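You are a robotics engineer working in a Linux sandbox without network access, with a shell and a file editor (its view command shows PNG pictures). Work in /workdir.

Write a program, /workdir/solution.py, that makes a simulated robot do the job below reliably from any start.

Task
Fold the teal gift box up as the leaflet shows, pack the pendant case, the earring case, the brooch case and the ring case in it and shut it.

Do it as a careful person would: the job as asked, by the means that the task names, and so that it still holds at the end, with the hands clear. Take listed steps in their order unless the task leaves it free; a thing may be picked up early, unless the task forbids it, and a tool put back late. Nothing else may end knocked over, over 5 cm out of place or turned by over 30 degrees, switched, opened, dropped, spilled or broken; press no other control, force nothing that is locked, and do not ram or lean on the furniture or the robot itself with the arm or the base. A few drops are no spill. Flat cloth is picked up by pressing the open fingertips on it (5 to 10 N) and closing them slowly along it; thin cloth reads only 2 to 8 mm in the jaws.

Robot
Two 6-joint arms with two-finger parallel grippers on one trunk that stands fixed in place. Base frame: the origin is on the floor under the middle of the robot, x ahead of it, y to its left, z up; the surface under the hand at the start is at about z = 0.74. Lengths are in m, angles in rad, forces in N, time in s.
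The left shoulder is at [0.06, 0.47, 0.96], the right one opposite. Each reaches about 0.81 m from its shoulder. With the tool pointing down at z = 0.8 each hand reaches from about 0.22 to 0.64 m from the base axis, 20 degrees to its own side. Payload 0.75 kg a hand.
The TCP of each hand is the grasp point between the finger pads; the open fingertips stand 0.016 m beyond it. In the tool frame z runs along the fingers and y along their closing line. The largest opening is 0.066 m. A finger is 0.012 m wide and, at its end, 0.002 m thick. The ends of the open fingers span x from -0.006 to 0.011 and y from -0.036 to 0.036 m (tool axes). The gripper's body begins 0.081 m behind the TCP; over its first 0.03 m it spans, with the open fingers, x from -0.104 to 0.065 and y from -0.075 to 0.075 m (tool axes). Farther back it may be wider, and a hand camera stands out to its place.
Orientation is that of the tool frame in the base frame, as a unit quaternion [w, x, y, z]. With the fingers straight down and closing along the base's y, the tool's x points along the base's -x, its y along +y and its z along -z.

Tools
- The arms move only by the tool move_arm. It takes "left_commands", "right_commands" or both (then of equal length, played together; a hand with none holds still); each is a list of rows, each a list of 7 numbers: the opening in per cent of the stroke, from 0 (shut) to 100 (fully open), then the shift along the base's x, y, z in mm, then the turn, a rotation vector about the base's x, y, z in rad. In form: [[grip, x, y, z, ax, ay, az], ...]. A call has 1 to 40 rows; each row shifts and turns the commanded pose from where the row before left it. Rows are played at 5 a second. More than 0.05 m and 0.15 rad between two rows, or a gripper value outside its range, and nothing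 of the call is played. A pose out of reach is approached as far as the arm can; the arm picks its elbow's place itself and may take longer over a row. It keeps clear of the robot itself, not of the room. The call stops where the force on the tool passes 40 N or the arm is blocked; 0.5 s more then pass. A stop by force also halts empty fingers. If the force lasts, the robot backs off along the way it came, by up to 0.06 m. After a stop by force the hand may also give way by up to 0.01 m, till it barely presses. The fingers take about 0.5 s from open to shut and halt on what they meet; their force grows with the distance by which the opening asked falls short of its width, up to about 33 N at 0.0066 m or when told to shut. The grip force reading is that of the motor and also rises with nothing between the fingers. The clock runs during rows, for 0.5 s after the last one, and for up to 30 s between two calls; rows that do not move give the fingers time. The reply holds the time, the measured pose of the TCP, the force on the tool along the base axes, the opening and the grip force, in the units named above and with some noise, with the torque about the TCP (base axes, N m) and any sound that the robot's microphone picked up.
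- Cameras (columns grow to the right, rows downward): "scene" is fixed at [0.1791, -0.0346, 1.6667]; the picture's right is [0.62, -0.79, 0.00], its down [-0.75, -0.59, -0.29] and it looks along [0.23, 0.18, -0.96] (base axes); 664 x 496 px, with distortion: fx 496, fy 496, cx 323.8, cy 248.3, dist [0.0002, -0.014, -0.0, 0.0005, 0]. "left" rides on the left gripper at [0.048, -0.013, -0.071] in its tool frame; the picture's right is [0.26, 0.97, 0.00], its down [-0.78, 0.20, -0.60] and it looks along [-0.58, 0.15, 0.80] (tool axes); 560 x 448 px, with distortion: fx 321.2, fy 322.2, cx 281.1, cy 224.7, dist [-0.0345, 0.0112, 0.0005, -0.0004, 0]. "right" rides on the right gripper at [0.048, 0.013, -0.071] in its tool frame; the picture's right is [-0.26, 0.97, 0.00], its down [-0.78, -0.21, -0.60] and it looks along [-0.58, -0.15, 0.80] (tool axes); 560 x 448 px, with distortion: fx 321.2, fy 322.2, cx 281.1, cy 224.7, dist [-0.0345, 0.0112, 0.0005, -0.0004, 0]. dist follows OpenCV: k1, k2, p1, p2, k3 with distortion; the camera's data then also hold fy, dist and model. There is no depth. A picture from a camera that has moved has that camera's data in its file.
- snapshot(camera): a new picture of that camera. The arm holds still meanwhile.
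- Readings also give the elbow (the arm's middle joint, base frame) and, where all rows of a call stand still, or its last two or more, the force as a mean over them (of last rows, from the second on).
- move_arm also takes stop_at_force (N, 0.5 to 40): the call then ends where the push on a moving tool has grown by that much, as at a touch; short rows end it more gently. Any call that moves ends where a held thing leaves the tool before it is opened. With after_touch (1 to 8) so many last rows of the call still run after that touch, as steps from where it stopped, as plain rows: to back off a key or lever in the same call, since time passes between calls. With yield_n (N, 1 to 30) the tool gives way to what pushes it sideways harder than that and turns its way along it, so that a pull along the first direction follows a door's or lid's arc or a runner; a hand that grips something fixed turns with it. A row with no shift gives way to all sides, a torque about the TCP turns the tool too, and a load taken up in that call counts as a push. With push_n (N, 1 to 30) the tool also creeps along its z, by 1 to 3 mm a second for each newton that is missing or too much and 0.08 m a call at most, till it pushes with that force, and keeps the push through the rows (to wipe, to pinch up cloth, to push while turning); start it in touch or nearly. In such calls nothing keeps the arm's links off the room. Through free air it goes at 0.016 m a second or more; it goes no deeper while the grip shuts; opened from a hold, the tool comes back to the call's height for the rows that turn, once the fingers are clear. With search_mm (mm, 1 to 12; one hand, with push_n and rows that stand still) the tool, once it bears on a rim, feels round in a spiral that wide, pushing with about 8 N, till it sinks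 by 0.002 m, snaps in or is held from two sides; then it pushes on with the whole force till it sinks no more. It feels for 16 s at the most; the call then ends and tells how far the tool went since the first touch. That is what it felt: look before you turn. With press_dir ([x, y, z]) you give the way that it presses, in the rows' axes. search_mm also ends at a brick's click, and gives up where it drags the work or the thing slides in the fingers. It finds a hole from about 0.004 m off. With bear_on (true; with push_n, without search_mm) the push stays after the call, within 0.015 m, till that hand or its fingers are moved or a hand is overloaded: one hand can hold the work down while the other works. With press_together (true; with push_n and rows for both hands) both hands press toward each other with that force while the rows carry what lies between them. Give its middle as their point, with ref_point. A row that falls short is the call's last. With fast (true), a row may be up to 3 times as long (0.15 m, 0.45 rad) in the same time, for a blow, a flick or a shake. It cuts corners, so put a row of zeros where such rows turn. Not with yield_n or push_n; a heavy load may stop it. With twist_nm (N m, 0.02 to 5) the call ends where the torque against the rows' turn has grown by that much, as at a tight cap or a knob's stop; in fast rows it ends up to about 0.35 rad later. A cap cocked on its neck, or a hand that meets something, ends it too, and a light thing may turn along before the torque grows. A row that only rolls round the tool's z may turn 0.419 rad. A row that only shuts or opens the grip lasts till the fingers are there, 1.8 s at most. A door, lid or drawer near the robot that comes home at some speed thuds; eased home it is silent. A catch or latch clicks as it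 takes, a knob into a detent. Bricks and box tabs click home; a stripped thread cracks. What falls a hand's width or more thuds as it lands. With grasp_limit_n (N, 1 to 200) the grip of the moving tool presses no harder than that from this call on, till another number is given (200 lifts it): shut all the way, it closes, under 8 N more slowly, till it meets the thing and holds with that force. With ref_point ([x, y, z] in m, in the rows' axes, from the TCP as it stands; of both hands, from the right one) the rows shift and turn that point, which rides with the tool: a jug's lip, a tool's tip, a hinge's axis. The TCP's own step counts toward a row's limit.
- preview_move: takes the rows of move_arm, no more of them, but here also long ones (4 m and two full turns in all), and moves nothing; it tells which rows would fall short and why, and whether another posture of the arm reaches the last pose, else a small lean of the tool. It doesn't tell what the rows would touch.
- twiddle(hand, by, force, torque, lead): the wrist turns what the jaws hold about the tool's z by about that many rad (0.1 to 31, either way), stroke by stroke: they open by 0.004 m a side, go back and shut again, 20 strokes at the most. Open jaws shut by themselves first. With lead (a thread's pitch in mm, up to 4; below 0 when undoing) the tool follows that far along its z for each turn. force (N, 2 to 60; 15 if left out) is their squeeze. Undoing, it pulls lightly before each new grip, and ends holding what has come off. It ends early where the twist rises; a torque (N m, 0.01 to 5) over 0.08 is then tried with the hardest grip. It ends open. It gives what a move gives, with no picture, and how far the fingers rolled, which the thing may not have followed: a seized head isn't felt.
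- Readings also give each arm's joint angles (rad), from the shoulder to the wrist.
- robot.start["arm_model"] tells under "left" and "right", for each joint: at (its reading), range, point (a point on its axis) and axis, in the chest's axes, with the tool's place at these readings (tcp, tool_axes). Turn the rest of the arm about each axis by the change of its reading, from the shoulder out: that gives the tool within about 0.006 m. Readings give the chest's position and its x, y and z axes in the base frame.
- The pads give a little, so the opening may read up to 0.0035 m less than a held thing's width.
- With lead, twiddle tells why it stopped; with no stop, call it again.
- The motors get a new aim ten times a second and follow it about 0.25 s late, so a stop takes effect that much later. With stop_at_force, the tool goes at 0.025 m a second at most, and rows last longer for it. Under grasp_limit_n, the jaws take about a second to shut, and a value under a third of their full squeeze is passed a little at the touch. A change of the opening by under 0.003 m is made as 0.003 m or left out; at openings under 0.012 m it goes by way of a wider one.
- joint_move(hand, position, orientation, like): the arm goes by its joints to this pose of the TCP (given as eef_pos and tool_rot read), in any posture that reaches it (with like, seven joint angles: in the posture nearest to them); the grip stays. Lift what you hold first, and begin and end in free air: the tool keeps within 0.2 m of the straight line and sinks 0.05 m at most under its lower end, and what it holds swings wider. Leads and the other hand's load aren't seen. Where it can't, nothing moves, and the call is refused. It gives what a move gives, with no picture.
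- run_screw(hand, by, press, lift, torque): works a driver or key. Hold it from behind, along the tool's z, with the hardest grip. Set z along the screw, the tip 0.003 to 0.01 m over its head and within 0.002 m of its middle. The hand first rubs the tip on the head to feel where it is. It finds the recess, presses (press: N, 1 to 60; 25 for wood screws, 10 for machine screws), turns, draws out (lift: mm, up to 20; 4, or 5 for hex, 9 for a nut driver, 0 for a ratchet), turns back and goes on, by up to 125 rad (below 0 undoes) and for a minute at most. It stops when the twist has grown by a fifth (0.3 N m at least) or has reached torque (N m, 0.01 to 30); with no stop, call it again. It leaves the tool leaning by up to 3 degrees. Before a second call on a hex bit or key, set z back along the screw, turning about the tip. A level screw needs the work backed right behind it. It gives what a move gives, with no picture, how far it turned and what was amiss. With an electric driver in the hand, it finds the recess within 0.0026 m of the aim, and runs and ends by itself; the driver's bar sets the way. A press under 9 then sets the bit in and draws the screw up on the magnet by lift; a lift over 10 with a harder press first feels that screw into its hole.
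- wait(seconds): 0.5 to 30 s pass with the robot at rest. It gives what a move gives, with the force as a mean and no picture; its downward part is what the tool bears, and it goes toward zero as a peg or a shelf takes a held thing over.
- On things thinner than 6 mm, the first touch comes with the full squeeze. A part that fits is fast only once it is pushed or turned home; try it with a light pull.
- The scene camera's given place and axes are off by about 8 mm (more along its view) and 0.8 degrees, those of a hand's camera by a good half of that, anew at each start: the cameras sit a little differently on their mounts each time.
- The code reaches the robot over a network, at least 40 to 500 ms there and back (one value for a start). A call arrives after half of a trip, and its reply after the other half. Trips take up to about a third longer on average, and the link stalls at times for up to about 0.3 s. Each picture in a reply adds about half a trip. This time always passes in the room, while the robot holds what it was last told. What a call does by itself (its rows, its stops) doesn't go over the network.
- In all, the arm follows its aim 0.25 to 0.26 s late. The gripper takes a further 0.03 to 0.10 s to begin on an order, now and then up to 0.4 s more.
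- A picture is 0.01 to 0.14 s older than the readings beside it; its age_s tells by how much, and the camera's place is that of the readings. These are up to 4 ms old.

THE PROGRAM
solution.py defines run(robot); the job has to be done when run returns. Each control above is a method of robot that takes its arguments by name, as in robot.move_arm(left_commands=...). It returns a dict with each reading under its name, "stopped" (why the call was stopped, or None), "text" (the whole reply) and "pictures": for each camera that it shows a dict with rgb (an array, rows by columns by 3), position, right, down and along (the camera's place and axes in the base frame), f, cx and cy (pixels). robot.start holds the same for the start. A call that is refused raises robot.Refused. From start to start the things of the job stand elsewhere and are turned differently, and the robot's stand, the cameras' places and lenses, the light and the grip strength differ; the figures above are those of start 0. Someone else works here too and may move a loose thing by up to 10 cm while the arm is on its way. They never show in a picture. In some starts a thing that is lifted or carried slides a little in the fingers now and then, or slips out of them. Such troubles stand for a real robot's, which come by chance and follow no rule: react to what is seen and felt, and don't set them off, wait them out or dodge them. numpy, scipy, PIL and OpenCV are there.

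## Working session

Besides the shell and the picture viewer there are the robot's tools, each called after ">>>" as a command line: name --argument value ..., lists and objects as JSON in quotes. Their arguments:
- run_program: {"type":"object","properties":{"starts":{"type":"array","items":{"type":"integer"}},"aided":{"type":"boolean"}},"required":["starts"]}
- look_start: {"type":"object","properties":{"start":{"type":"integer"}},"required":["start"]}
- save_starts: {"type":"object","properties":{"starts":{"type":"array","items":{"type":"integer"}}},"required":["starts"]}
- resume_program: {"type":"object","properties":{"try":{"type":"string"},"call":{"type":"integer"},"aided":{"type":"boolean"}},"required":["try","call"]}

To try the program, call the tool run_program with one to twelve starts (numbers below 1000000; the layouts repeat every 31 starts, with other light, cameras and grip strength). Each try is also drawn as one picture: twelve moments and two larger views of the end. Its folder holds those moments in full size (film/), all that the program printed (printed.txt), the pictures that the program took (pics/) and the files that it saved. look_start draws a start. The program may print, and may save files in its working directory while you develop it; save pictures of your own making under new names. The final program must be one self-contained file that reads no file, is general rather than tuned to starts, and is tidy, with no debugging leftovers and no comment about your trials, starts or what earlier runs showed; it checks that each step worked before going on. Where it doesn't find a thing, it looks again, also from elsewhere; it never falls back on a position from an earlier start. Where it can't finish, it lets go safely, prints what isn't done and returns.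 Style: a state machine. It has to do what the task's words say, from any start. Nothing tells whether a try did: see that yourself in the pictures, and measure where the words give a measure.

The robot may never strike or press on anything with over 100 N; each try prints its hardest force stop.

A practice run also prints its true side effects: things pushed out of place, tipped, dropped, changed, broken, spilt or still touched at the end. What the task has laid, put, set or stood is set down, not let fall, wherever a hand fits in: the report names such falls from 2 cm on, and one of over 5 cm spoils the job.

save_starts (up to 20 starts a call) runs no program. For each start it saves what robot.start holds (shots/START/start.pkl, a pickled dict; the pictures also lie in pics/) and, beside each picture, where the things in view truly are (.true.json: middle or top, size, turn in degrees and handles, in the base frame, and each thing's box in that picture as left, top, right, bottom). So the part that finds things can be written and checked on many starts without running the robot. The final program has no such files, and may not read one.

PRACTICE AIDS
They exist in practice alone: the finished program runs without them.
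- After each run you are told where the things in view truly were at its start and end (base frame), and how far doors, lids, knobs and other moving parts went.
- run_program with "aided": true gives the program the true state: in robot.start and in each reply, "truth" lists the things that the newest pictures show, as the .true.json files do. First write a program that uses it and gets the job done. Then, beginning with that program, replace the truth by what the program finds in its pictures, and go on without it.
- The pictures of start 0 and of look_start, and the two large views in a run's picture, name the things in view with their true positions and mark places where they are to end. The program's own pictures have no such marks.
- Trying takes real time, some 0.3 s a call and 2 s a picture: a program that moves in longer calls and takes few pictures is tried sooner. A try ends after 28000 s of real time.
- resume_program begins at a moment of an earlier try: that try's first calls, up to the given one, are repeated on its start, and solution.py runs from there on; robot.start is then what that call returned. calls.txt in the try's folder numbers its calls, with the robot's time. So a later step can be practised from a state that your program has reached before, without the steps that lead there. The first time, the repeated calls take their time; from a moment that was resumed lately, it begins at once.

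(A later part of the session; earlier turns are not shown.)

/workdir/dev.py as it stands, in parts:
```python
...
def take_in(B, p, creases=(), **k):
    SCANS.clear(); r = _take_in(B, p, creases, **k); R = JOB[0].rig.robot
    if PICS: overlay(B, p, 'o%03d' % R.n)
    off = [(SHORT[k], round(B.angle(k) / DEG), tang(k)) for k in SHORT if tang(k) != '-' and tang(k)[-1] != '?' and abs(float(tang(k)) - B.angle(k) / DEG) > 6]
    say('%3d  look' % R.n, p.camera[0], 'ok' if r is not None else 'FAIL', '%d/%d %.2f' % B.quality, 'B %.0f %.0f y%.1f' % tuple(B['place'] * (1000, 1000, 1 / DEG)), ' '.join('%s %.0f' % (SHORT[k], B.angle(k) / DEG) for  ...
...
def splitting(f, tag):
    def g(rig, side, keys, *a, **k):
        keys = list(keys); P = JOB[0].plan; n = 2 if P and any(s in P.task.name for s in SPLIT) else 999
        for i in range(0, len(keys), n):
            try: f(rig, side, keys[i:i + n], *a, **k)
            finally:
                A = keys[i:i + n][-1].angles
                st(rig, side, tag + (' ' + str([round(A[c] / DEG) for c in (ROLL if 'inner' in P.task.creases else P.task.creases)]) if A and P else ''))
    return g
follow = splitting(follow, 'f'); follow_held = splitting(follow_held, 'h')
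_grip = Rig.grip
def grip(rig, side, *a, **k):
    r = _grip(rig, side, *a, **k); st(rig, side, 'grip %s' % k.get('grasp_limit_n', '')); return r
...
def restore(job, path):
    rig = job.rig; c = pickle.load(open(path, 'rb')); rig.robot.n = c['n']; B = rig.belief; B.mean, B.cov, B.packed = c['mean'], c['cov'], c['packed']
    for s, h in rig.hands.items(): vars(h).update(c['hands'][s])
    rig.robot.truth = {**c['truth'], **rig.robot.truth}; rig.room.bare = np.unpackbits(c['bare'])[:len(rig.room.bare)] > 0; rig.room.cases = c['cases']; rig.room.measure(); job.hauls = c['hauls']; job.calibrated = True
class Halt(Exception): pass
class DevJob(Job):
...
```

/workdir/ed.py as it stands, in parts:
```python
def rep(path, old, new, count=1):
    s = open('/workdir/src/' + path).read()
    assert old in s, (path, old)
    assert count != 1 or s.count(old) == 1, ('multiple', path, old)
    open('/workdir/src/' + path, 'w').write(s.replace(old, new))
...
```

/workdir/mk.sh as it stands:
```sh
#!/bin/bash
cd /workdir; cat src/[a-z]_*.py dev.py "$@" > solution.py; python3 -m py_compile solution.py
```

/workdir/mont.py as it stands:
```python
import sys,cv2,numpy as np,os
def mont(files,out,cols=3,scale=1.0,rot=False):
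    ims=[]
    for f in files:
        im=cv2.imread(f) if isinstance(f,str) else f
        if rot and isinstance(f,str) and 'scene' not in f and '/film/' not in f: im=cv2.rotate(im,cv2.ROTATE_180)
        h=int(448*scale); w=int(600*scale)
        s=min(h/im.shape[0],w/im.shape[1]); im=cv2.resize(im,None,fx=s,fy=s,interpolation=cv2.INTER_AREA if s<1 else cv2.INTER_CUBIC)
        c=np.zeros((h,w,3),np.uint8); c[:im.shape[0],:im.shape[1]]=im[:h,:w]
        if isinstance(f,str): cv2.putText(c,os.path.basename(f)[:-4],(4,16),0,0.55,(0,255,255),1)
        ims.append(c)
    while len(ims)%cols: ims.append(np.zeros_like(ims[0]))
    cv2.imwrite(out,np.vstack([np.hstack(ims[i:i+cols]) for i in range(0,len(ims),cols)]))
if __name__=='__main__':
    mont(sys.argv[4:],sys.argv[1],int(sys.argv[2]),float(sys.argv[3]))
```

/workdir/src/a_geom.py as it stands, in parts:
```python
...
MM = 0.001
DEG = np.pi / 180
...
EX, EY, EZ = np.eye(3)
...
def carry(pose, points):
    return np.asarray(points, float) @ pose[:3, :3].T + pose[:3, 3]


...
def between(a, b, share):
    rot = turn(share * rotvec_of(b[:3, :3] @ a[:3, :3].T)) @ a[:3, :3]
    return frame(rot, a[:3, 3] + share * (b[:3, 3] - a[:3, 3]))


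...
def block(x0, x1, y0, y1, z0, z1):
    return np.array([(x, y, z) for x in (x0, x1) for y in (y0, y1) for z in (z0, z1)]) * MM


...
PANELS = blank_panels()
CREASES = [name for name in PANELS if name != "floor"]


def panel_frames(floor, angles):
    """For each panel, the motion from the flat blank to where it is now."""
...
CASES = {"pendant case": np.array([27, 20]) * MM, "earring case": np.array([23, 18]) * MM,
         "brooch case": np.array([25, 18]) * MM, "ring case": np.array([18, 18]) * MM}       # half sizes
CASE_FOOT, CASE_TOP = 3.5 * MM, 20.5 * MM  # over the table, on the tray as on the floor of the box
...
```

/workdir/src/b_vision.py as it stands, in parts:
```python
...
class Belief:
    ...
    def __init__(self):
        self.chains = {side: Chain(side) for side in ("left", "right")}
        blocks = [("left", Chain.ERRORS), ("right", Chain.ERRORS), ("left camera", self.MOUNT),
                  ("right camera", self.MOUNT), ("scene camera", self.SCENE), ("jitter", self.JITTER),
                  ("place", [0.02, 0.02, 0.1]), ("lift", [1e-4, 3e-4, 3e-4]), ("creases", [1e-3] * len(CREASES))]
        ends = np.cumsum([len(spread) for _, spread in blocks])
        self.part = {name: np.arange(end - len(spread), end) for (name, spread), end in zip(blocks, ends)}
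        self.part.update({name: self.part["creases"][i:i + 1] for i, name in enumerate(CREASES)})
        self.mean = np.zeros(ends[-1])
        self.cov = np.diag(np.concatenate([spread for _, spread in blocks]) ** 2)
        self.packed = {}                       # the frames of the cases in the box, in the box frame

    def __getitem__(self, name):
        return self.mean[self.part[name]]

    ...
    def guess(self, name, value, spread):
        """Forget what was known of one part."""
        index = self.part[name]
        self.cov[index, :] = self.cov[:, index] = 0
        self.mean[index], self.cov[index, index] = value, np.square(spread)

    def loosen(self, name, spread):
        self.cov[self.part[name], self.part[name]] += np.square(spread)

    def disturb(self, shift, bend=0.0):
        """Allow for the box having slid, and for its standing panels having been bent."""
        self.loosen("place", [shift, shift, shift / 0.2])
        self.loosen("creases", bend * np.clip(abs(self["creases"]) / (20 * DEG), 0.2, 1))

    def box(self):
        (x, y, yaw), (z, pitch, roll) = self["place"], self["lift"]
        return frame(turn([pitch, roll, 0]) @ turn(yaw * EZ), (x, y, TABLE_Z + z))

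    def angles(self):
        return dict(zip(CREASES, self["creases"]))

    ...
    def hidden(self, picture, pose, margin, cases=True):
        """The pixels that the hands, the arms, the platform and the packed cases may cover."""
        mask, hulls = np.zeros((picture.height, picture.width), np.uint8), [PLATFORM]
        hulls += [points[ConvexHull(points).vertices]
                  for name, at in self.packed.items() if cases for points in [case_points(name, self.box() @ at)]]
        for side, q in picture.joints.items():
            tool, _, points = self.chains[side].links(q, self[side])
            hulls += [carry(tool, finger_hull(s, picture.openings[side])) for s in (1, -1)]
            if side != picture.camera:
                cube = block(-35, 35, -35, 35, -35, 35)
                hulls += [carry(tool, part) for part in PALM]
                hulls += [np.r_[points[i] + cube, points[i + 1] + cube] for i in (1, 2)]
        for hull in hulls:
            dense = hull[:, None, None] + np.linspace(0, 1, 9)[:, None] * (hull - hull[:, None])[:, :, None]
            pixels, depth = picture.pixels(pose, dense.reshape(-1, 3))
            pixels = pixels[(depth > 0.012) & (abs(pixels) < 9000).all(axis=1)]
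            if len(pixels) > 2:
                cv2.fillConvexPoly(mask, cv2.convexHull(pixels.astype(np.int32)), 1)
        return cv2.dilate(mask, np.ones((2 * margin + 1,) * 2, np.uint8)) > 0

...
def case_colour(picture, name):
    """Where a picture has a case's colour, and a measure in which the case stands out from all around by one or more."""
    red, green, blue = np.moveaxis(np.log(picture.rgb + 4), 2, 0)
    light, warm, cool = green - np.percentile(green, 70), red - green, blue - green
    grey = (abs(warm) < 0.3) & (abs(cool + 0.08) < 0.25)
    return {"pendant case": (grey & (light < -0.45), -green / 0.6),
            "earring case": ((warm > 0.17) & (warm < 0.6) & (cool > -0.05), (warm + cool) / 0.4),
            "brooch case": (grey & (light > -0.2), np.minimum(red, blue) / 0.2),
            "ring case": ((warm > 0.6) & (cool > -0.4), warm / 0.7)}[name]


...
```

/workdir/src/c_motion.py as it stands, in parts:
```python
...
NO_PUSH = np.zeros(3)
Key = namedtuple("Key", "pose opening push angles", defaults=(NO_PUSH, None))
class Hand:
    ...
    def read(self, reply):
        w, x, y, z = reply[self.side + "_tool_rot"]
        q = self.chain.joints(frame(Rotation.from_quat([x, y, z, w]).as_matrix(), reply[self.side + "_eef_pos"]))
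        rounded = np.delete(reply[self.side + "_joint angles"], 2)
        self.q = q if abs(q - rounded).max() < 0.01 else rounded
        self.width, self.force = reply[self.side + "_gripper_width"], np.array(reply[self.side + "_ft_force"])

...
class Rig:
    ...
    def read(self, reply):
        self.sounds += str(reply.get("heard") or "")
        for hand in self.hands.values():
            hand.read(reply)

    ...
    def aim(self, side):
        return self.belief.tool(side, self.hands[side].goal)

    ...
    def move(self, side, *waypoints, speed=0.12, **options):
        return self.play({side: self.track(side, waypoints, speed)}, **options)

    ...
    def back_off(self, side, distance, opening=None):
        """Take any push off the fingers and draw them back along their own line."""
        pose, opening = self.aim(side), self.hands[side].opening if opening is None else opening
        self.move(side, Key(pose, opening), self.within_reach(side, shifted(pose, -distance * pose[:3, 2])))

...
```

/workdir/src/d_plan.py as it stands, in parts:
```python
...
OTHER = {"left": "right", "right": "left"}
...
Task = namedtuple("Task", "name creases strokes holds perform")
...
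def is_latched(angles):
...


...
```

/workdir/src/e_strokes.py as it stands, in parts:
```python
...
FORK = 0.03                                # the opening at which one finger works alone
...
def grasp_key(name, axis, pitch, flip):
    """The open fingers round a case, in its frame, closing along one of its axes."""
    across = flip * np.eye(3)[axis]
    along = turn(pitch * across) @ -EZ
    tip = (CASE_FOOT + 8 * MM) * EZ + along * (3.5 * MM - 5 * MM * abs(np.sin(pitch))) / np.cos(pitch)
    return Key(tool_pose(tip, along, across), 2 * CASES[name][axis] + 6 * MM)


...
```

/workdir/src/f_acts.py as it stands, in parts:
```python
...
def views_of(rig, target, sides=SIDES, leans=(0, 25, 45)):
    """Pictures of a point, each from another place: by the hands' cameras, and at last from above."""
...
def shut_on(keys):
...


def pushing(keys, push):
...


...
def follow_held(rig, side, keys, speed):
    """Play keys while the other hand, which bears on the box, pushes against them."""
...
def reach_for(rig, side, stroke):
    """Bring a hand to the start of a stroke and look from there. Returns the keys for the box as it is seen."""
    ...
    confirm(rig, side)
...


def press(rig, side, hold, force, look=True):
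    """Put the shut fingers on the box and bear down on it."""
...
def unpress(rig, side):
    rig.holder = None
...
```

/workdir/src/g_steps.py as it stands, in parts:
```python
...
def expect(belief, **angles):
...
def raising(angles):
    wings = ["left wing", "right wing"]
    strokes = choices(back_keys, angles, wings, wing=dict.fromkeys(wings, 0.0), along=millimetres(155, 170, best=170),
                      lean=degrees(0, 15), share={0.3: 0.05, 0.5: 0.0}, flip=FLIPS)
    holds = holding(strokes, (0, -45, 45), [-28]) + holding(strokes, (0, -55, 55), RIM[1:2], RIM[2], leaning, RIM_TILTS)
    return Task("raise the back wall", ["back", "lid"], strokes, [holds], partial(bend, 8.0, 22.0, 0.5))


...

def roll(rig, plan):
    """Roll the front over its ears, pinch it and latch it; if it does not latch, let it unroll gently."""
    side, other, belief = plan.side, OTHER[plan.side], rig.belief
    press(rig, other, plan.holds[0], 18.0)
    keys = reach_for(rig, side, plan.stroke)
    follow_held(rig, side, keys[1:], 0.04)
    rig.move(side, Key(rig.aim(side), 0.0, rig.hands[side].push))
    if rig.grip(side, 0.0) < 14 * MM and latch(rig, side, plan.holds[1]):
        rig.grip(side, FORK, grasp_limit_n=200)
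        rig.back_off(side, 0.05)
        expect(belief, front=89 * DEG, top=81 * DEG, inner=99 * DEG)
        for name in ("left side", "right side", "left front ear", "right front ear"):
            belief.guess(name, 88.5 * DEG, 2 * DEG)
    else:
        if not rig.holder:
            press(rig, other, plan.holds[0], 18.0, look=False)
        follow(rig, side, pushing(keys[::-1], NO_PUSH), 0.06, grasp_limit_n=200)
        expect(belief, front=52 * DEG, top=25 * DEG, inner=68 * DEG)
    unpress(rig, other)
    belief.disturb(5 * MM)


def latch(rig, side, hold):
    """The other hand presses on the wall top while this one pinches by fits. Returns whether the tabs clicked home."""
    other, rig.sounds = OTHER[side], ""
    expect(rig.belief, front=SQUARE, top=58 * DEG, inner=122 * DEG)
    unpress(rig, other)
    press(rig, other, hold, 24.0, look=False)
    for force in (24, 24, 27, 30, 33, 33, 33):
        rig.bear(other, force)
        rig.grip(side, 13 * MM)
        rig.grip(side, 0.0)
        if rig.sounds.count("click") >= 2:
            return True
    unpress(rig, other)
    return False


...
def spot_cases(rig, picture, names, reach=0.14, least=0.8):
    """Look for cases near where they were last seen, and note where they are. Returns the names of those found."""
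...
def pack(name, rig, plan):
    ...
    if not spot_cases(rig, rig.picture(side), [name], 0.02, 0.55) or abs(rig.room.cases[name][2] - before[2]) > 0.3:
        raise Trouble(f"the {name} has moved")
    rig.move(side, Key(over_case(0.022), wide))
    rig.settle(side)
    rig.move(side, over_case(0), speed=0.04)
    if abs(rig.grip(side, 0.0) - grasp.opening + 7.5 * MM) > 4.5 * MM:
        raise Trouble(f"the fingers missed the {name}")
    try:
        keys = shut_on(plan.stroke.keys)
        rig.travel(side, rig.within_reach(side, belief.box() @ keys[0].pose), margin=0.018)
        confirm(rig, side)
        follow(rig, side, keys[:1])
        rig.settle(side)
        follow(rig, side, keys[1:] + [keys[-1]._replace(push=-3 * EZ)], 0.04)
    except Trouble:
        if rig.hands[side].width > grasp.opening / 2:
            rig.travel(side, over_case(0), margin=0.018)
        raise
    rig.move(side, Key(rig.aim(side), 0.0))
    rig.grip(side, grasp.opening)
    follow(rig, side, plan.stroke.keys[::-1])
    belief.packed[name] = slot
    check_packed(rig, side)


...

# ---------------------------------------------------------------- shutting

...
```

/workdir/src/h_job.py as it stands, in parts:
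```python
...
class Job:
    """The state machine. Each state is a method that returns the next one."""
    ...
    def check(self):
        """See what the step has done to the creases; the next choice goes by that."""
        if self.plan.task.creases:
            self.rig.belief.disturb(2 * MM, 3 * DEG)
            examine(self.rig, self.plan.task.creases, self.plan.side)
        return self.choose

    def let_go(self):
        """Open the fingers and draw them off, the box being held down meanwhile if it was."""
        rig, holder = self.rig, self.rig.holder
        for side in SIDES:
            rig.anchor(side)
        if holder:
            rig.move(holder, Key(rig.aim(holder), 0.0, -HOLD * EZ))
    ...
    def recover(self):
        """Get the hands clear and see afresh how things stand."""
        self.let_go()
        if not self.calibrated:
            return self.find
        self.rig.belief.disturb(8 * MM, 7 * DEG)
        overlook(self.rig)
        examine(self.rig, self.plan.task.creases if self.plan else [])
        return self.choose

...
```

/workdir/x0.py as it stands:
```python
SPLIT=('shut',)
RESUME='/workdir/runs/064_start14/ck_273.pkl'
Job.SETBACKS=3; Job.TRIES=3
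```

```bash
cd /workdir && ./LG '067*' 281 | cut -c1-180 | head -70
```

```text
287  look r ok 230/243 0.97 B 395 50 y-18.1 fr 36 in 48 ['fr 33(37) in 51(7)'] | T 398 52 741 y-18 t0 fr 36 top 12 in 52 Ls 83 Rs 81 LF 86 RF 84? 
287 PLAN 1s fold the inner wall down right 0.20 [-0.03, 0.559, 0.0, -1.0] [([4, 57, 17], [0.698, 1.571, 4.712]), ([-70, -56, 62], [0.785, -2.618, 3.142])]  
294  look r ok 85/92 0.98 B 396 51 y-18.2   | T 399 52 741 y-18 t0 fr 36 top 12 in 52 Ls 83 Rs 81 LF 86? RF 84 OFF [('in', 45, '52')]
308   bear 24.0 l [-66 -50  41] miss [-3.7  2.4 -6.4] F [ 0  4 23] w 0.0 | T 399 52 742 y-18 t1 fr 91 top 60 in 119 Ls 87 Rs 87 LF 90 RF 90
313   bear 27 l [-67 -49  40] miss [-4.1  3.4 -7.8] F [ 2  0 25] w 0.0 | T 399 51 742 y-18 t0 fr 90 top 71 in 109 Ls 88 Rs 88 LF 90 RF 90
321  look r ok 122/142 0.96 B 396 50 y-17.9 fr 88 in 101 ['fr 90(13) in 96(1)'] | T 399 51 742 y-18 t0 fr 89 top 86 in 93 Ls 89 Rs 89 LF 90 RF 90 OFF [('in', 101, '93')]
321 PLAN 0s lift the left wing left 0.40 [0.0, 0.0, 1.0] []  
331  look l ok 73/85 0.99 B 399 47 y-17.7 Lw 16 ['Lw 18(14)'] | T 401 49 742 y-18 t0 Lw 15 
331 PLAN 1s lift the right wing left 0.18 [0.0, 0.0, 1.0] []  
340  look l ok 62/64 0.99 B 399 44 y-17.6 Rw 17 ['Rw 15(3)'] | T 400 49 742 y-18 t0 Rw 21 
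343  look r ok 121/134 0.98 B 398 46 y-17.9 Rw 24 ['Rw 27(3)'] | T 400 49 742 y-18 t0 Rw 21 OFF [('in', 101, '93')]
343 PLAN 2s lift the flap left 0.40 [0.0, 0.0, 1.0] []  
353  look l ok 82/91 0.99 B 398 46 y-18.1 flap 21 ['flap 51(0)'] | T 401 47 742 y-18 t0 flap 22 
355  look l ok 102/104 0.99 B 399 45 y-18.0 flap 25 ['flap 27(12)'] | T 401 47 742 y-18 t0 flap 22 
355 PLAN 14s fold the left wing up left 0.21 [2.845, 0.0, 0.559, 0.0, 1.0] [([51, 145, 19], [0.349, 5.76, 4.712])] 7 [293.9  30.2 -88. ]
357 PLAN 14s fold the left wing up left 0.21 [2.845, 0.0, 0.559, 0.0, 1.0] [([51, 145, 19], [0.349, 5.76, 4.712])] 7 [293.8  30.2 -88. ]
366  look l ok 124/129 0.98 B 288 30 y-87.6   | T 291 33 742 y-88 t0 Lw 15? OFF [('in', 101, '93')]
366 PLAN 1s fold the left wing up left 0.34 [2.845, 0.0, 0.559, 0.0, 1.0] [([51, 145, 19], [0.349, 5.76, 4.712])]  
386  look l ok 186/209 0.97 B 288 30 y-86.9 Lw 100 ['Lw 99(9)'] | T 290 32 742 y-87 t0 Lw 100 OFF [('in', 101, '93')]
386 PLAN 10s fold the right wing up right 0.29 [2.845, 0.0, 0.559, 0.0, -1.0] [([-54, 150, 19], [0.0, 0.0, 3.142])] 1 [273.1  44.5 -86.9]
388 PLAN 10s fold the right wing up right 0.29 [2.845, 0.0, 0.559, 0.0, -1.0] [([-54, 150, 19], [0.0, 0.0, 3.142])] 1 [273.1  44.5 -86.9]
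390  look l ok 86/90 0.98 B 288 30 y-86.9   | T 290 32 742 y-87 t0 Rw 21 OFF [('in', 101, '93')]
397  look l ok 154/159 0.98 B 275 44 y-87.0   | T 278 46 742 y-87 t0 Rw 21 OFF [('in', 101, '93')]
397 PLAN 1s fold the right wing up right 0.31 [2.845, 0.0, 0.559, 0.0, -1.0] [([-54, 150, 19], [0.0, 0.0, 3.142])]  
416  look r ok 228/239 0.96 B 275 45 y-87.2 Rw 97 ['Rw 96(7)'] | T 278 47 742 y-87 t0 Rw 96 OFF [('in', 101, '94')]
416 PLAN 5s fold the flap up left 0.18 [1.955, 0.0, 0.384, 0.0, 1.0] [([-29, 110, 17], [0.698, 5.236, 4.712])] 5 [320.2  -0.3 -37.2]
418  look s ok 247/266 0.95 B 275 45 y-87.2   | T 278 47 742 y-87 t0 flap 22? OFF [('in', 101, '94')]
418 PLAN 5s fold the flap up left 0.18 [1.955, 0.0, 0.384, 0.0, 1.0] [([-29, 110, 17], [0.698, 5.236, 4.712])] 5 [320.3  -0.4 -37.2]
420  look l ok 95/99 0.99 B 276 45 y-87.1   | T 278 47 742 y-87 t0 flap 22? OFF [('in', 101, '94')]
427  look l ok 101/106 0.98 B 320 5 y-36.8   | T 323 7 742 y-37 t0 flap 22? OFF [('in', 101, '94')]
427 PLAN 1s fold the flap up left 0.27 [1.955, 0.0, 0.384, 0.0, 1.0] [([-29, 110, 17], [0.698, 5.236, 4.712])]  
430  look r ok 67/68 0.99 B 322 5 y-36.9   | T 323 7 742 y-37 t0 flap 22 OFF [('in', 101, '94')]
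447  look l ok 207/221 0.95 B 321 4 y-37.1 flap 65 ['flap 66(9)'] | T 322 7 742 y-37 t0 flap 65 
447 PLAN 1s raise the back wall left 0.32 [0.17, 0.0, 0.5, -1.0] [([62, -60, 54], [0.785, -0.785, 0.0])]  
449  look r ok 67/70 0.99 B 321 6 y-37.2   | T 322 7 742 y-37 t0 bk -0? lid 0 flap 65 Lw 100 Rw 96? OFF [('in', 101, '94')]
457  look l ok 27/27 0.99 B 320 4 y-37.1   | T 322 7 742 y-37 t0 bk -0? lid 0 flap 65 Lw 100 Rw 96? OFF [('in', 101, '94')]
468  look l ok 177/186 0.98 B 319 4 y-37.4 bk 25 lid 5 ['bk 18(20) lid 18(4)'] | T 321 6 741 y-37 t0 bk 30 lid -0? flap 65? Lw 96? Rw 96? OFF [('in', 101, '92')]
480  look r FAIL 51/69 0.77 B 319 4 y-37.3   | T 321 6 741 y-37 t0  OFF [('in', 101, '92')]
481  look s ok 175/187 0.95 B 319 3 y-37.1   | T 321 6 741 y-37 t0  OFF [('in', 101, '92')]
491  look r ok 85/108 0.99 B 318 2 y-37.3   | T 321 5 741 y-37 t0  OFF [('in', 101, '92')]
497  look r ok 206/280 0.92 B 318 2 y-37.2   | T 321 5 741 y-37 t0  OFF [('top', 115, '87')]
500  look l ok 133/166 0.98 B 318 2 y-37.2   | T 321 5 741 y-37 t0  OFF [('top', 115, '87')]
523  look r FAIL 53/89 0.83 B 318 2 y-37.2   | T 321 5 741 y-37 t0  OFF [('top', 116, '87')]
524  look s ok 115/142 0.88 B 318 2 y-37.2   | T 321 5 741 y-37 t0  OFF [('top', 116, '87')]
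534  look r ok 129/146 0.98 B 317 2 y-36.9   | T 319 3 741 y-36 t0  OFF [('top', 116, '87')]
537  look l ok 126/154 0.99 B 317 1 y-36.8   | T 319 3 741 y-36 t0  OFF [('top', 115, '87')]
540  look r ok 227/286 0.92 B 317 1 y-36.7   | T 319 3 741 y-36 t0  OFF [('top', 120, '87')]
543  look l ok 133/164 0.98 B 317 0 y-36.7   | T 319 3 741 y-36 t0  OFF [('top', 120, '87')]
566  look r FAIL 75/92 0.82 B 317 0 y-36.6   | T 319 3 741 y-36 t0  OFF [('top', 120, '87')]
567  look s ok 168/202 0.90 B 316 0 y-36.6   | T 319 3 741 y-36 t0  OFF [('top', 120, '87')]
577  look r FAIL 37/93 0.93 B 316 0 y-36.6   | T 319 4 741 y-36 t0  OFF [('top', 120, '87')]
580  look l ok 113/137 0.98 B 317 -0 y-36.6   | T 319 4 741 y-36 t0  OFF [('top', 120, '87')]
583  look r ok 215/279 0.90 B 317 0 y-36.6   | T 319 4 741 y-36 t0  OFF [('top', 120, '87')]
586  look l ok 134/160 0.97 B 317 0 y-36.6   | T 319 4 741 y-36 t0  OFF [('RF', 80, '90'), ('top', 120, '87')]
588  look s ok 245/269 0.95 B 317 0 y-36.6   | T 319 4 741 y-36 t0  OFF [('RF', 80, '90')]
589  look s ok 244/283 0.96 B 317 0 y-36.5   | T 319 4 741 y-36 t0  OFF [('RF', 80, '90')]
617  look l ok 179/196 0.91 B 317 -1 y-36.5   | T 319 4 741 y-36 t0  OFF [('top', 106, '87'), ('in', 77, '92')]
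650  look l ok 172/188 0.90 B 316 -1 y-36.5   | T 319 4 741 y-36 t0  OFF [('top', 106, '87'), ('in', 77, '92')]
```

```bash
cd /workdir && ./L 278 286; ./L 468 545 | grep -v " f "; grep -E "TROUBLE|GIVE" runs/067*/log.txt
```

```text
278 f [34, 15, 37] l [ 1 48 4] miss [ 1.1 1.8 -0.2] F [-4 2 16] w 0.0 | y-18 t0 fr 34 top 13? in 37? Ls 83 Rs 80 LF 86 RF 84
280 look r ok 54/89 0.94 B 394 48 y-17.9 | y-18 t0 fr 34 top 13 in 37 Ls 83 Rs 80 LF 86? RF 84 
281 h [88, 55, 122] r [ 31 -55 26] miss [ 0.9 8.2 13.8] F [-2 -4 15] w 22.1 | y-18 t0 fr 89 top 32 in 111 Ls 83 Rs 83 LF 89 RF 89
283 grip r [ 31 -58 25] miss [ 1.1 5.7 13.3] F [-2 -3 19] w 16.8 | y-18 t0 fr 90 top 36 in 118 Ls 85 Rs 85 LF 90 RF 90
284 f [34, 15, 38] r [ 30 -155 61] miss [ 0.2 -0.1 -3.1] F [ 3 5 -3] w 48.2 | y-18 t0 fr 36 top 12 in 52 Ls 83 Rs 81 LF 90? RF 84
END 680 {'fold the inner wall down': 2} ['the pendant case is not to be seen', 'the pendant case is not to be seen', 'the pendant case is not to be seen'] Ls 89? Rs 89? L
468 look l ok 177/186 0.98 B 319 4 y-37.4 bk 25 lid 5 ['bk 18(20) lid 18(4)'] | y-37 t0 bk 30 lid -0? flap 65? Lw 96? Rw 96? OFF [('in', 101, '92')]
470 look s ok 259/277 0.98 B 319 4 y-37.3 | y-37 t0 bk 30 lid -0 flap 65 Lw 96 Rw 96? 
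470 case s pend 1.00 [ 406. -237.8 6. ] ([0.412, -0.235, 0.752], 6.0, 0)
470 case s earr 0.96 [ 488.2 -235.3 -3.9] ([0.494, -0.232, 0.752], -4.0, 0)
470 case s broo 1.00 [ 405.6 -157.4 -1.8] ([0.409, -0.155, 0.752], -1.0, 0)
470 case s ring 0.97 [ 485.6 -156.1 100.2] ([0.491, -0.152, 0.752], 10.0, 0)
470 PLAN 0s pack the pendant case right 0.39 [] [] 
472 case r pend 0.99 [ 408.9 -236.1 4.9] ([0.412, -0.235, 0.752], 6.0, 0)
478 grip r [ 217 -136 5] miss [ 0.3 0.6 -3.1] F [-2 -2 4] w 52.1 | y-37 t0 
480 look r FAIL 51/69 0.77 B 319 4 y-37.3 | y-37 t0 OFF [('in', 101, '92')]
481 look s ok 175/187 0.95 B 319 3 y-37.1 | y-37 t0 OFF [('in', 101, '92')]
488 grip r [ 36 -22 4] miss [ 1.7 0.5 -4.4] F [0 1 5] w 59.9 | y-37 t0 
491 look r ok 85/108 0.99 B 318 2 y-37.3 | y-37 t0 OFF [('in', 101, '92')]
491 case r pend 0.46 [321.4 -36.4 51.1] ([0.337, -0.033, 0.751], 143.0, 0)
494 look l ok 117/155 0.99 B 318 2 y-37.3 | y-37 t0 
494 case l pend 0.17 [334. -29.6 143.5] ([0.337, -0.033, 0.751], 143.0, 0)
497 look r ok 206/280 0.92 B 318 2 y-37.2 | y-37 t0 OFF [('top', 115, '87')]
497 case r pend 0.34 [326.6 -37. 55.4] ([0.337, -0.033, 0.751], 143.0, 0)
500 look l ok 133/166 0.98 B 318 2 y-37.2 | y-37 t0 OFF [('top', 115, '87')]
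500 case l pend 0.19 [324.4 -42.1 137.4] ([0.337, -0.033, 0.751], 143.0, 0)
502 look s ok 244/272 0.95 B 318 2 y-37.2 | y-37 t0 
502 case s pend 0.28 [344.4 -27.5 1.8] ([0.337, -0.033, 0.751], 143.0, 0)
503 look s ok 245/273 0.94 B 318 2 y-37.2 | y-37 t0 
503 case s pend 0.12 [ 338.8 -127.1 120. ] ([0.337, -0.033, 0.751], 143.0, 0)
503 case s earr 0.96 [ 495.4 -235.4 -4.4] ([0.5, -0.232, 0.752], -5.0, 0)
503 case s broo 1.00 [ 411.4 -157.4 -1.5] ([0.415, -0.154, 0.752], -1.0, 0)
503 case s ring 0.98 [ 491.1 -156.3 99.8] ([0.496, -0.152, 0.752], 10.0, 0)
505 case r pend 0.00 None ([0.337, -0.033, 0.751], 143.0, 0)
508 case l pend 0.00 None ([0.337, -0.033, 0.751], 143.0, 0)
511 case r pend 0.91 [333.8 -36.9 142. ] ([0.337, -0.033, 0.751], 143.0, 0)
513 look s ok 246/273 0.95 B 318 2 y-37.2 | y-37 t0 
513 case s earr 0.97 [ 495.6 -235.4 -4.4] ([0.5, -0.232, 0.752], -5.0, 0)
513 case s broo 1.00 [ 411.3 -157.4 -1.7] ([0.415, -0.154, 0.752], -1.0, 0)
513 case s ring 0.98 [ 491.1 -156.2 99.6] ([0.496, -0.152, 0.752], 10.0, 0)
513 PLAN 0s pack the earring case right 0.38 [] [] 
515 case r earr 1.00 [ 496.1 -234.7 174.9] ([0.5, -0.232, 0.752], -5.0, 0)
521 grip r [283 -81 7] miss [-1.7 -0.2 -1.6] F [1 1 7] w 34.7 | y-37 t0 
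523 look r FAIL 53/89 0.83 B 318 2 y-37.2 | y-37 t0 OFF [('top', 116, '87')]
524 look s ok 115/142 0.88 B 318 2 y-37.2 | y-37 t0 OFF [('top', 116, '87')]
531 grip r [-30 -20 5] miss [ 0. 2.1 -2.9] F [-1 3 2] w 41.7 | y-37 t0 
534 look r ok 129/146 0.98 B 317 2 y-36.9 | y-36 t0 OFF [('top', 116, '87')]
534 case r earr 1.00 [281.3 1. 143.7] ([0.284, 0.003, 0.751], -36.0, 0)
534 case r pend 0.41 [327.9 -31.2 142.7] ([0.336, -0.034, 0.751], 143.0, 0)
537 look l ok 126/154 0.99 B 317 1 y-36.8 | y-36 t0 OFF [('top', 115, '87')]
537 case l pend 0.20 [333.6 -31.1 142.8] ([0.336, -0.034, 0.751], 143.0, 0)
540 look r ok 227/286 0.92 B 317 1 y-36.7 | y-36 t0 OFF [('top', 120, '87')]
540 case r pend 0.29 [315.2 -32.6 58.4] ([0.336, -0.034, 0.751], 143.0, 0)
543 look l ok 133/164 0.98 B 317 0 y-36.7 | y-36 t0 OFF [('top', 120, '87')]
543 case l pend 0.20 [318.2 -38.8 123.8] ([0.336, -0.034, 0.751], 143.0, 0)
545 look s ok 239/272 0.96 B 317 0 y-36.7 | y-36 t0 
545 case s pend 0.31 [329.6 -39.2 141.7] ([0.336, -0.034, 0.751], 143.0, 0)
END 680 {'fold the inner wall down': 2} ['the pendant case is not to be seen', 'the pendant case is not to be seen', 'the pendant case is not to be seen'] Ls 89? Rs 89? L
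612 TROUBLE the pendant case is not to be seen
645 TROUBLE the pendant case is not to be seen
678 GIVE UP the pendant case is not to be seen
```

```bash
cd /workdir && ls runs/067*/pics | tail -42 | tr '\n' ' '; python3 mont.py m.jpg 3 0.8 runs/067_start14/o491.jpg runs/067_start14/o494.jpg runs/067_start14/o502.jpg runs/067_start14/o480.jpg runs/067_start14/o577.jpg runs/067_start14/o583.jpg
```

```text
689_right.json 689_right.png 692_left.json 692_left.png 694_scene.json 694_scene.png 696_right.json 696_right.png 699_left.json 699_left.png 702_right.json 702_right.png 705_left.json 705_left.png 707_scene.json 707_scene.png 710_scene.json 710_scene.png 712_left.json 712_left.png 714_scene.json 714_scene.png 716_right.json 716_right.png 719_left.json 719_left.png 722_right.json 722_right.png 725_left.json 725_left.png 727_scene.json 727_scene.png 729_right.json 729_right.png 732_left.json 732_left.png 735_right.json 735_right.png 738_left.json 738_left.png 740_scene.json 740_scene.png 
```

View /workdir/m.jpg

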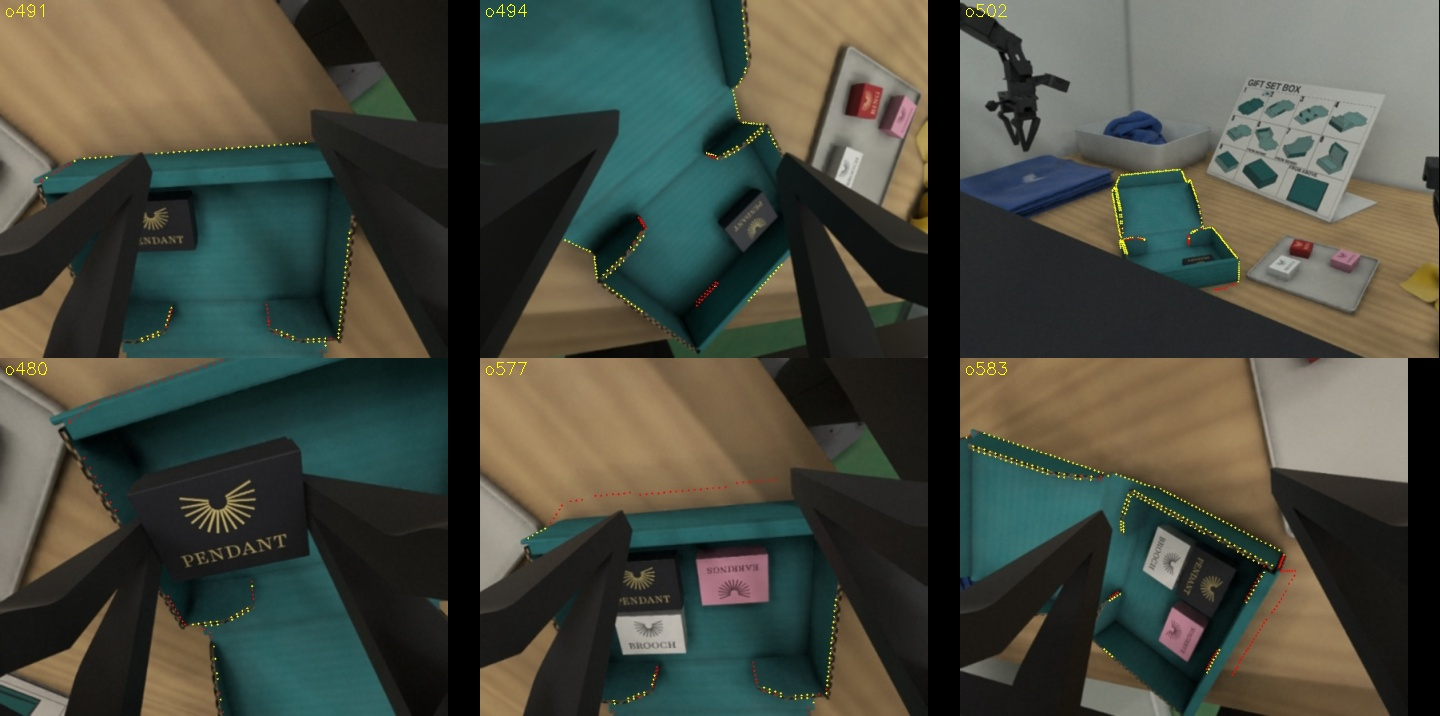

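```bash
cd /workdir && cat > e1.py <<'EOF'
from ed import *
rep('b_vision.py', '''        self.packed = {}                       # the frames of the cases in the box, in the box frame
''', '''        self.packed = {}                       # the frames of the cases in the box, in the box frame
        self.locked = ()                       # the creases that can no longer move
        self.loaded = None                     # the hand that carries a case
''')
rep('b_vision.py', '''        self.loosen("creases", bend * np.clip(abs(self["creases"]) / (20 * DEG), 0.2, 1))
''', '''        self.loosen("creases", bend * np.clip(abs(self["creases"]) / (20 * DEG), 0.2, 1) * ~np.isin(CREASES, self.locked))

    def lock_front(self):
        for name, angle in LATCHED.items():
            self.guess(name, angle * DEG, 0.5 * DEG)
        self.locked = list(LATCHED)
''')
rep('b_vision.py', '''            if side != picture.camera:
                cube''', '''            hulls += [carry(tool, block(-30, 38, -30, 30, -10, 30))] * (side == self.loaded)
            if side != picture.camera:
                cube''')
rep('b_vision.py', '(grey & (light < -0.45), -green / 0.6)', '(grey & (light < -0.45), (np.minimum(warm, 0) - green) / 0.6)')
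rep('a_geom.py', '''CREASES = [name for name in PANELS if name != "floor"]
''', '''CREASES = [name for name in PANELS if name != "floor"]
LATCHED = {"front": 89.3, "top": 84, "inner": 96, "left side": 88.8, "right side": 88.8, "left front ear": 89.5,
           "right front ear": 89.5}        # the angles that the tabs hold, in degrees
''')
between('g_steps.py', 'def roll(rig, plan):', 'def latch(', '''def roll(rig, plan):
    """Roll the front over its ears, pinch it and latch it; if it does not latch, let it unroll gently."""
    side, other, belief = plan.side, OTHER[plan.side], rig.belief
    press(rig, other, plan.holds[0], 18.0)
    keys = reach_for(rig, side, plan.stroke)
    follow_held(rig, side, keys[1:7], 0.04)
    follow_held(rig, side, keys[7:], 0.012)
    if pinch(rig, side) and latch(rig, side, plan.holds[1]):
        rig.grip(side, FORK)
        rig.back_off(side, 0.05)
        belief.lock_front()
    else:
        if not rig.holder:
            press(rig, other, plan.holds[0], 18.0, look=False)
        follow(rig, side, pushing(keys[::-1], NO_PUSH), 0.06)
        expect(belief, front=52 * DEG, top=25 * DEG, inner=68 * DEG)
    unpress(rig, other)
    belief.disturb(5 * MM)


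def pinch(rig, side):
    """Squeeze the rolled wall flat; each time the fingers ease off they sink to a better hold. Returns if it is."""
    for _ in range(5):
        width = rig.grip(side, 0.0)
        if width < 10 * MM:
            return True
        rig.grip(side, width + 5 * MM)
    return False


''')
rep('g_steps.py', 'Task("raise the back wall", ["back", "lid"], strokes', 'Task("raise the back wall", ["back"], strokes')
rep('g_steps.py', '''    try:
        keys = shut_on(plan.stroke.keys)''', '''    try:
        keys, belief.loaded = shut_on(plan.stroke.keys), side''')
rep('g_steps.py', '''        raise
    rig.move(side, Key(rig.aim(side), 0.0))
''', '''        raise
    finally:
        belief.loaded = None
    rig.move(side, Key(rig.aim(side), 0.0))
''')
between('g_steps.py', '    check_packed(rig, side)\n', '# ---------------------------------------------------------------- shutting', '''    check_packed(rig, side, list(CASES)[::-1] if len(belief.packed) == len(CASES) else [name])


def check_packed(rig, side, names):
    """See these cases in the box; one that does not show there counts as loose again."""
    belief = rig.belief
    while names:
        name = names[0]
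        for picture in views_of(rig, (belief.box() @ belief.packed[name])[:3, 3], (side, OTHER[side]), (0, 25)):
            found = spot_cases(rig, picture, names, 0.03, 0.55) if take_in(belief, picture) is not None else []
            names = [other for other in names if other not in found]
            if name in found:
                break
        else:
            del belief.packed[names.pop(0)]


''')
rep('e_strokes.py', "tip = (CASE_FOOT + 8 * MM) * EZ", "tip = (CASE_FOOT + 10 * MM) * EZ")
rep('h_job.py', '''        if self.plan.task.creases:
            self.rig.belief.disturb(2 * MM, 3 * DEG)
            examine(self.rig, self.plan.task.creases, self.plan.side)
        return self.choose
''', '''        if self.plan.task.creases:
            self.rig.belief.disturb(2 * MM, 3 * DEG)
            self.examine()
        return self.choose

    def examine(self):
        belief, plan = self.rig.belief, self.plan
        examine(self.rig, [name for name in plan.task.creases if name not in belief.locked], plan.side)
        if is_latched(belief.angles()):
            belief.lock_front()
''')
rep('h_job.py', '''        examine(self.rig, self.plan.task.creases if self.plan else [])
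''', '''        if self.plan:
            self.examine()
''')
EOF
python3 e1.py; python3 - <<'EOF'
s=open('/workdir/dev.py').read()
s=s.replace("job.hauls = c['hauls']; job.calibrated = True","job.hauls = c['hauls']; job.calibrated = True\n    if B.angle('top') + B.angle('inner') > 160 * DEG: B.lock_front()")
open('/workdir/dev.py','w').write(s)
EOF
./mk.sh x0.py; ls runs/067*/ck*
```

```text
runs/067_start14/ck_273.pkl
runs/067_start14/ck_287.pkl
runs/067_start14/ck_321.pkl
runs/067_start14/ck_331.pkl
runs/067_start14/ck_343.pkl
runs/067_start14/ck_355.pkl
runs/067_start14/ck_366.pkl
runs/067_start14/ck_386.pkl
runs/067_start14/ck_397.pkl
runs/067_start14/ck_416.pkl
runs/067_start14/ck_427.pkl
runs/067_start14/ck_447.pkl
runs/067_start14/ck_468.pkl
runs/067_start14/ck_502.pkl
runs/067_start14/ck_545.pkl
runs/067_start14/ck_588.pkl
runs/067_start14/ck_617.pkl
runs/067_start14/ck_650.pkl
```

```bash
cd /workdir && cat > x0.py <<'EOF'
SPLIT=('shut',)
RESUME='/workdir/runs/067_start14/ck_468.pkl'
Job.SETBACKS=2; Job.TRIES=2
EOF
./mk.sh x0.py
```

```text
(no output)
```

>>> resume_program --try "067_start14" --call 468 --aided true

```text
start 14: the program ran to its end; ended at 1428 s after 141 calls; force stops 0; side effects: none; picture: runs/068_start14/film.png
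truly, at the start (base frame, m): teal gift box middle [0.374, 0.113, 0.741], turned -55.0 degrees; pendant case middle [0.412, -0.235, 0.752], turned 6.0 degrees; teal gift box inside top [0.376, 0.114, 0.743], turned -55.0 degrees; earring case middle [0.494, -0.232, 0.752], turned -4.0 degrees; brooch case middle [0.409, -0.155, 0.752], turned -1.0 degrees; ring case middle [0.491, -0.152, 0.752], turned 10.0 degrees; order tray middle [0.451, -0.193, 0.744], turned 2.0 degrees; polishing cloth middle [0.458, -0.447, 0.756], its own corners [[0.374, -0.413, 0.741], [0.354, -0.495, 0.742], [0.524, -0.445, 0.741], [0.495, -0.322, 0.741]], 32% lying open; teal gift box front wall middle [0.303, 0.063, 0.741], turned to -0.0 degrees (shut 90.0, open 0.0); teal gift box wall top middle [0.284, 0.05, 0.741], turned to -0.0 degrees (shut 90.0, open 0.0); teal gift box inner wall middle [0.265, 0.037, 0.741], turned to 0.0 degrees (shut 90.0, open 0.0); teal gift box left front ear middle [0.241, 0.15, 0.741], turned to -0.0 degrees (shut 90.0, open 0.0); teal gift box left side middle [0.313, 0.2, 0.741], turned to 0.0 degrees (shut 90.0, open 0.0); teal gift box right front ear middle [0.363, -0.025, 0.741], turned to -0.0 degrees (shut 90.0, open 0.0); teal gift box right side middle [0.435, 0.026, 0.741], turned to 0.0 degrees (shut 90.0, open 0.0); teal gift box back wall middle [0.445, 0.163, 0.741], turned to -0.0 degrees (shut 90.0, open 0.0)
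truly, at the end (base frame, m): polishing cloth middle [0.458, -0.447, 0.756], its own corners [[0.374, -0.413, 0.741], [0.354, -0.495, 0.742], [0.524, -0.445, 0.741], [0.495, -0.322, 0.741]], 32% lying open; folded work t-shirt middle [0.422, 0.541, 0.769], turned -89.0 degrees; folded work t-shirt middle [0.428, 0.533, 0.749], turned -91.0 degrees; order tray middle [0.45, -0.194, 0.744], turned 2.0 degrees; teal gift box wall top middle [0.283, -0.048, 0.782], turned to 87.1 degrees (shut 90.0, open 0.0); teal gift box front wall middle [0.281, -0.05, 0.762], turned to 89.2 degrees (shut 90.0, open 0.0); teal gift box back wall middle [0.361, 0.058, 0.762], turned to 86.9 degrees (shut 90.0, open 0.0); teal gift box left lid wing middle [0.259, 0.055, 0.766], turned to 95.9 degrees (shut 90.0, open 0.0); teal gift box inner wall middle [0.285, -0.045, 0.762], turned to 91.9 degrees (shut 90.0, open 0.0); teal gift box right side middle [0.391, -0.048, 0.762], turned to 89.6 degrees (shut 90.0, open 0.0); teal gift box left side middle [0.251, 0.055, 0.762], turned to 89.6 degrees (shut 90.0, open 0.0); teal gift box lid flap middle [0.288, -0.041, 0.764], turned to 85.6 degrees (shut 90.0, open 0.0); teal gift box lid middle [0.325, 0.009, 0.781], turned to 93.7 degrees (shut 90.0, open 0.0); teal gift box left front ear middle [0.233, -0.011, 0.762], turned to 89.5 degrees (shut 90.0, open 0.0)
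truly, parts that move: teal gift box front wall turns from 90 (shut) to 0 (open) degrees: -0 at the start, -0 to 90.7 on the way, 89.2 at the end; teal gift box wall top turns from 90 (shut) to 0 (open) degrees: -0 at the start, -0 to 87.4 on the way, 87.1 at the end; teal gift box inner wall turns from 90 (shut) to 0 (open) degrees: 0 at the start, 0 to 122.3 on the way, 91.9 at the end; teal gift box left front ear turns from 90 (shut) to 0 (open) degrees: -0 at the start, -0 to 90.1 on the way, 89.5 at the end; teal gift box left side turns from 90 (shut) to 0 (open) degrees: 0 at the start, 0 to 89.6 on the way, 89.6 at the end; teal gift box right front ear turns from 90 (shut) to 0 (open) degrees: -0 at the start, -0 to 89.9 on the way, 89.5 at the end; teal gift box right side turns from 90 (shut) to 0 (open) degrees: 0 at the start, 0 to 89.6 on the way, 89.6 at the end; teal gift box back wall turns from 90 (shut) to 0 (open) degrees: -0 at the start, -0.5 to 90.8 on the way, 86.9 at the end
The box is folded, packed and shut.
```

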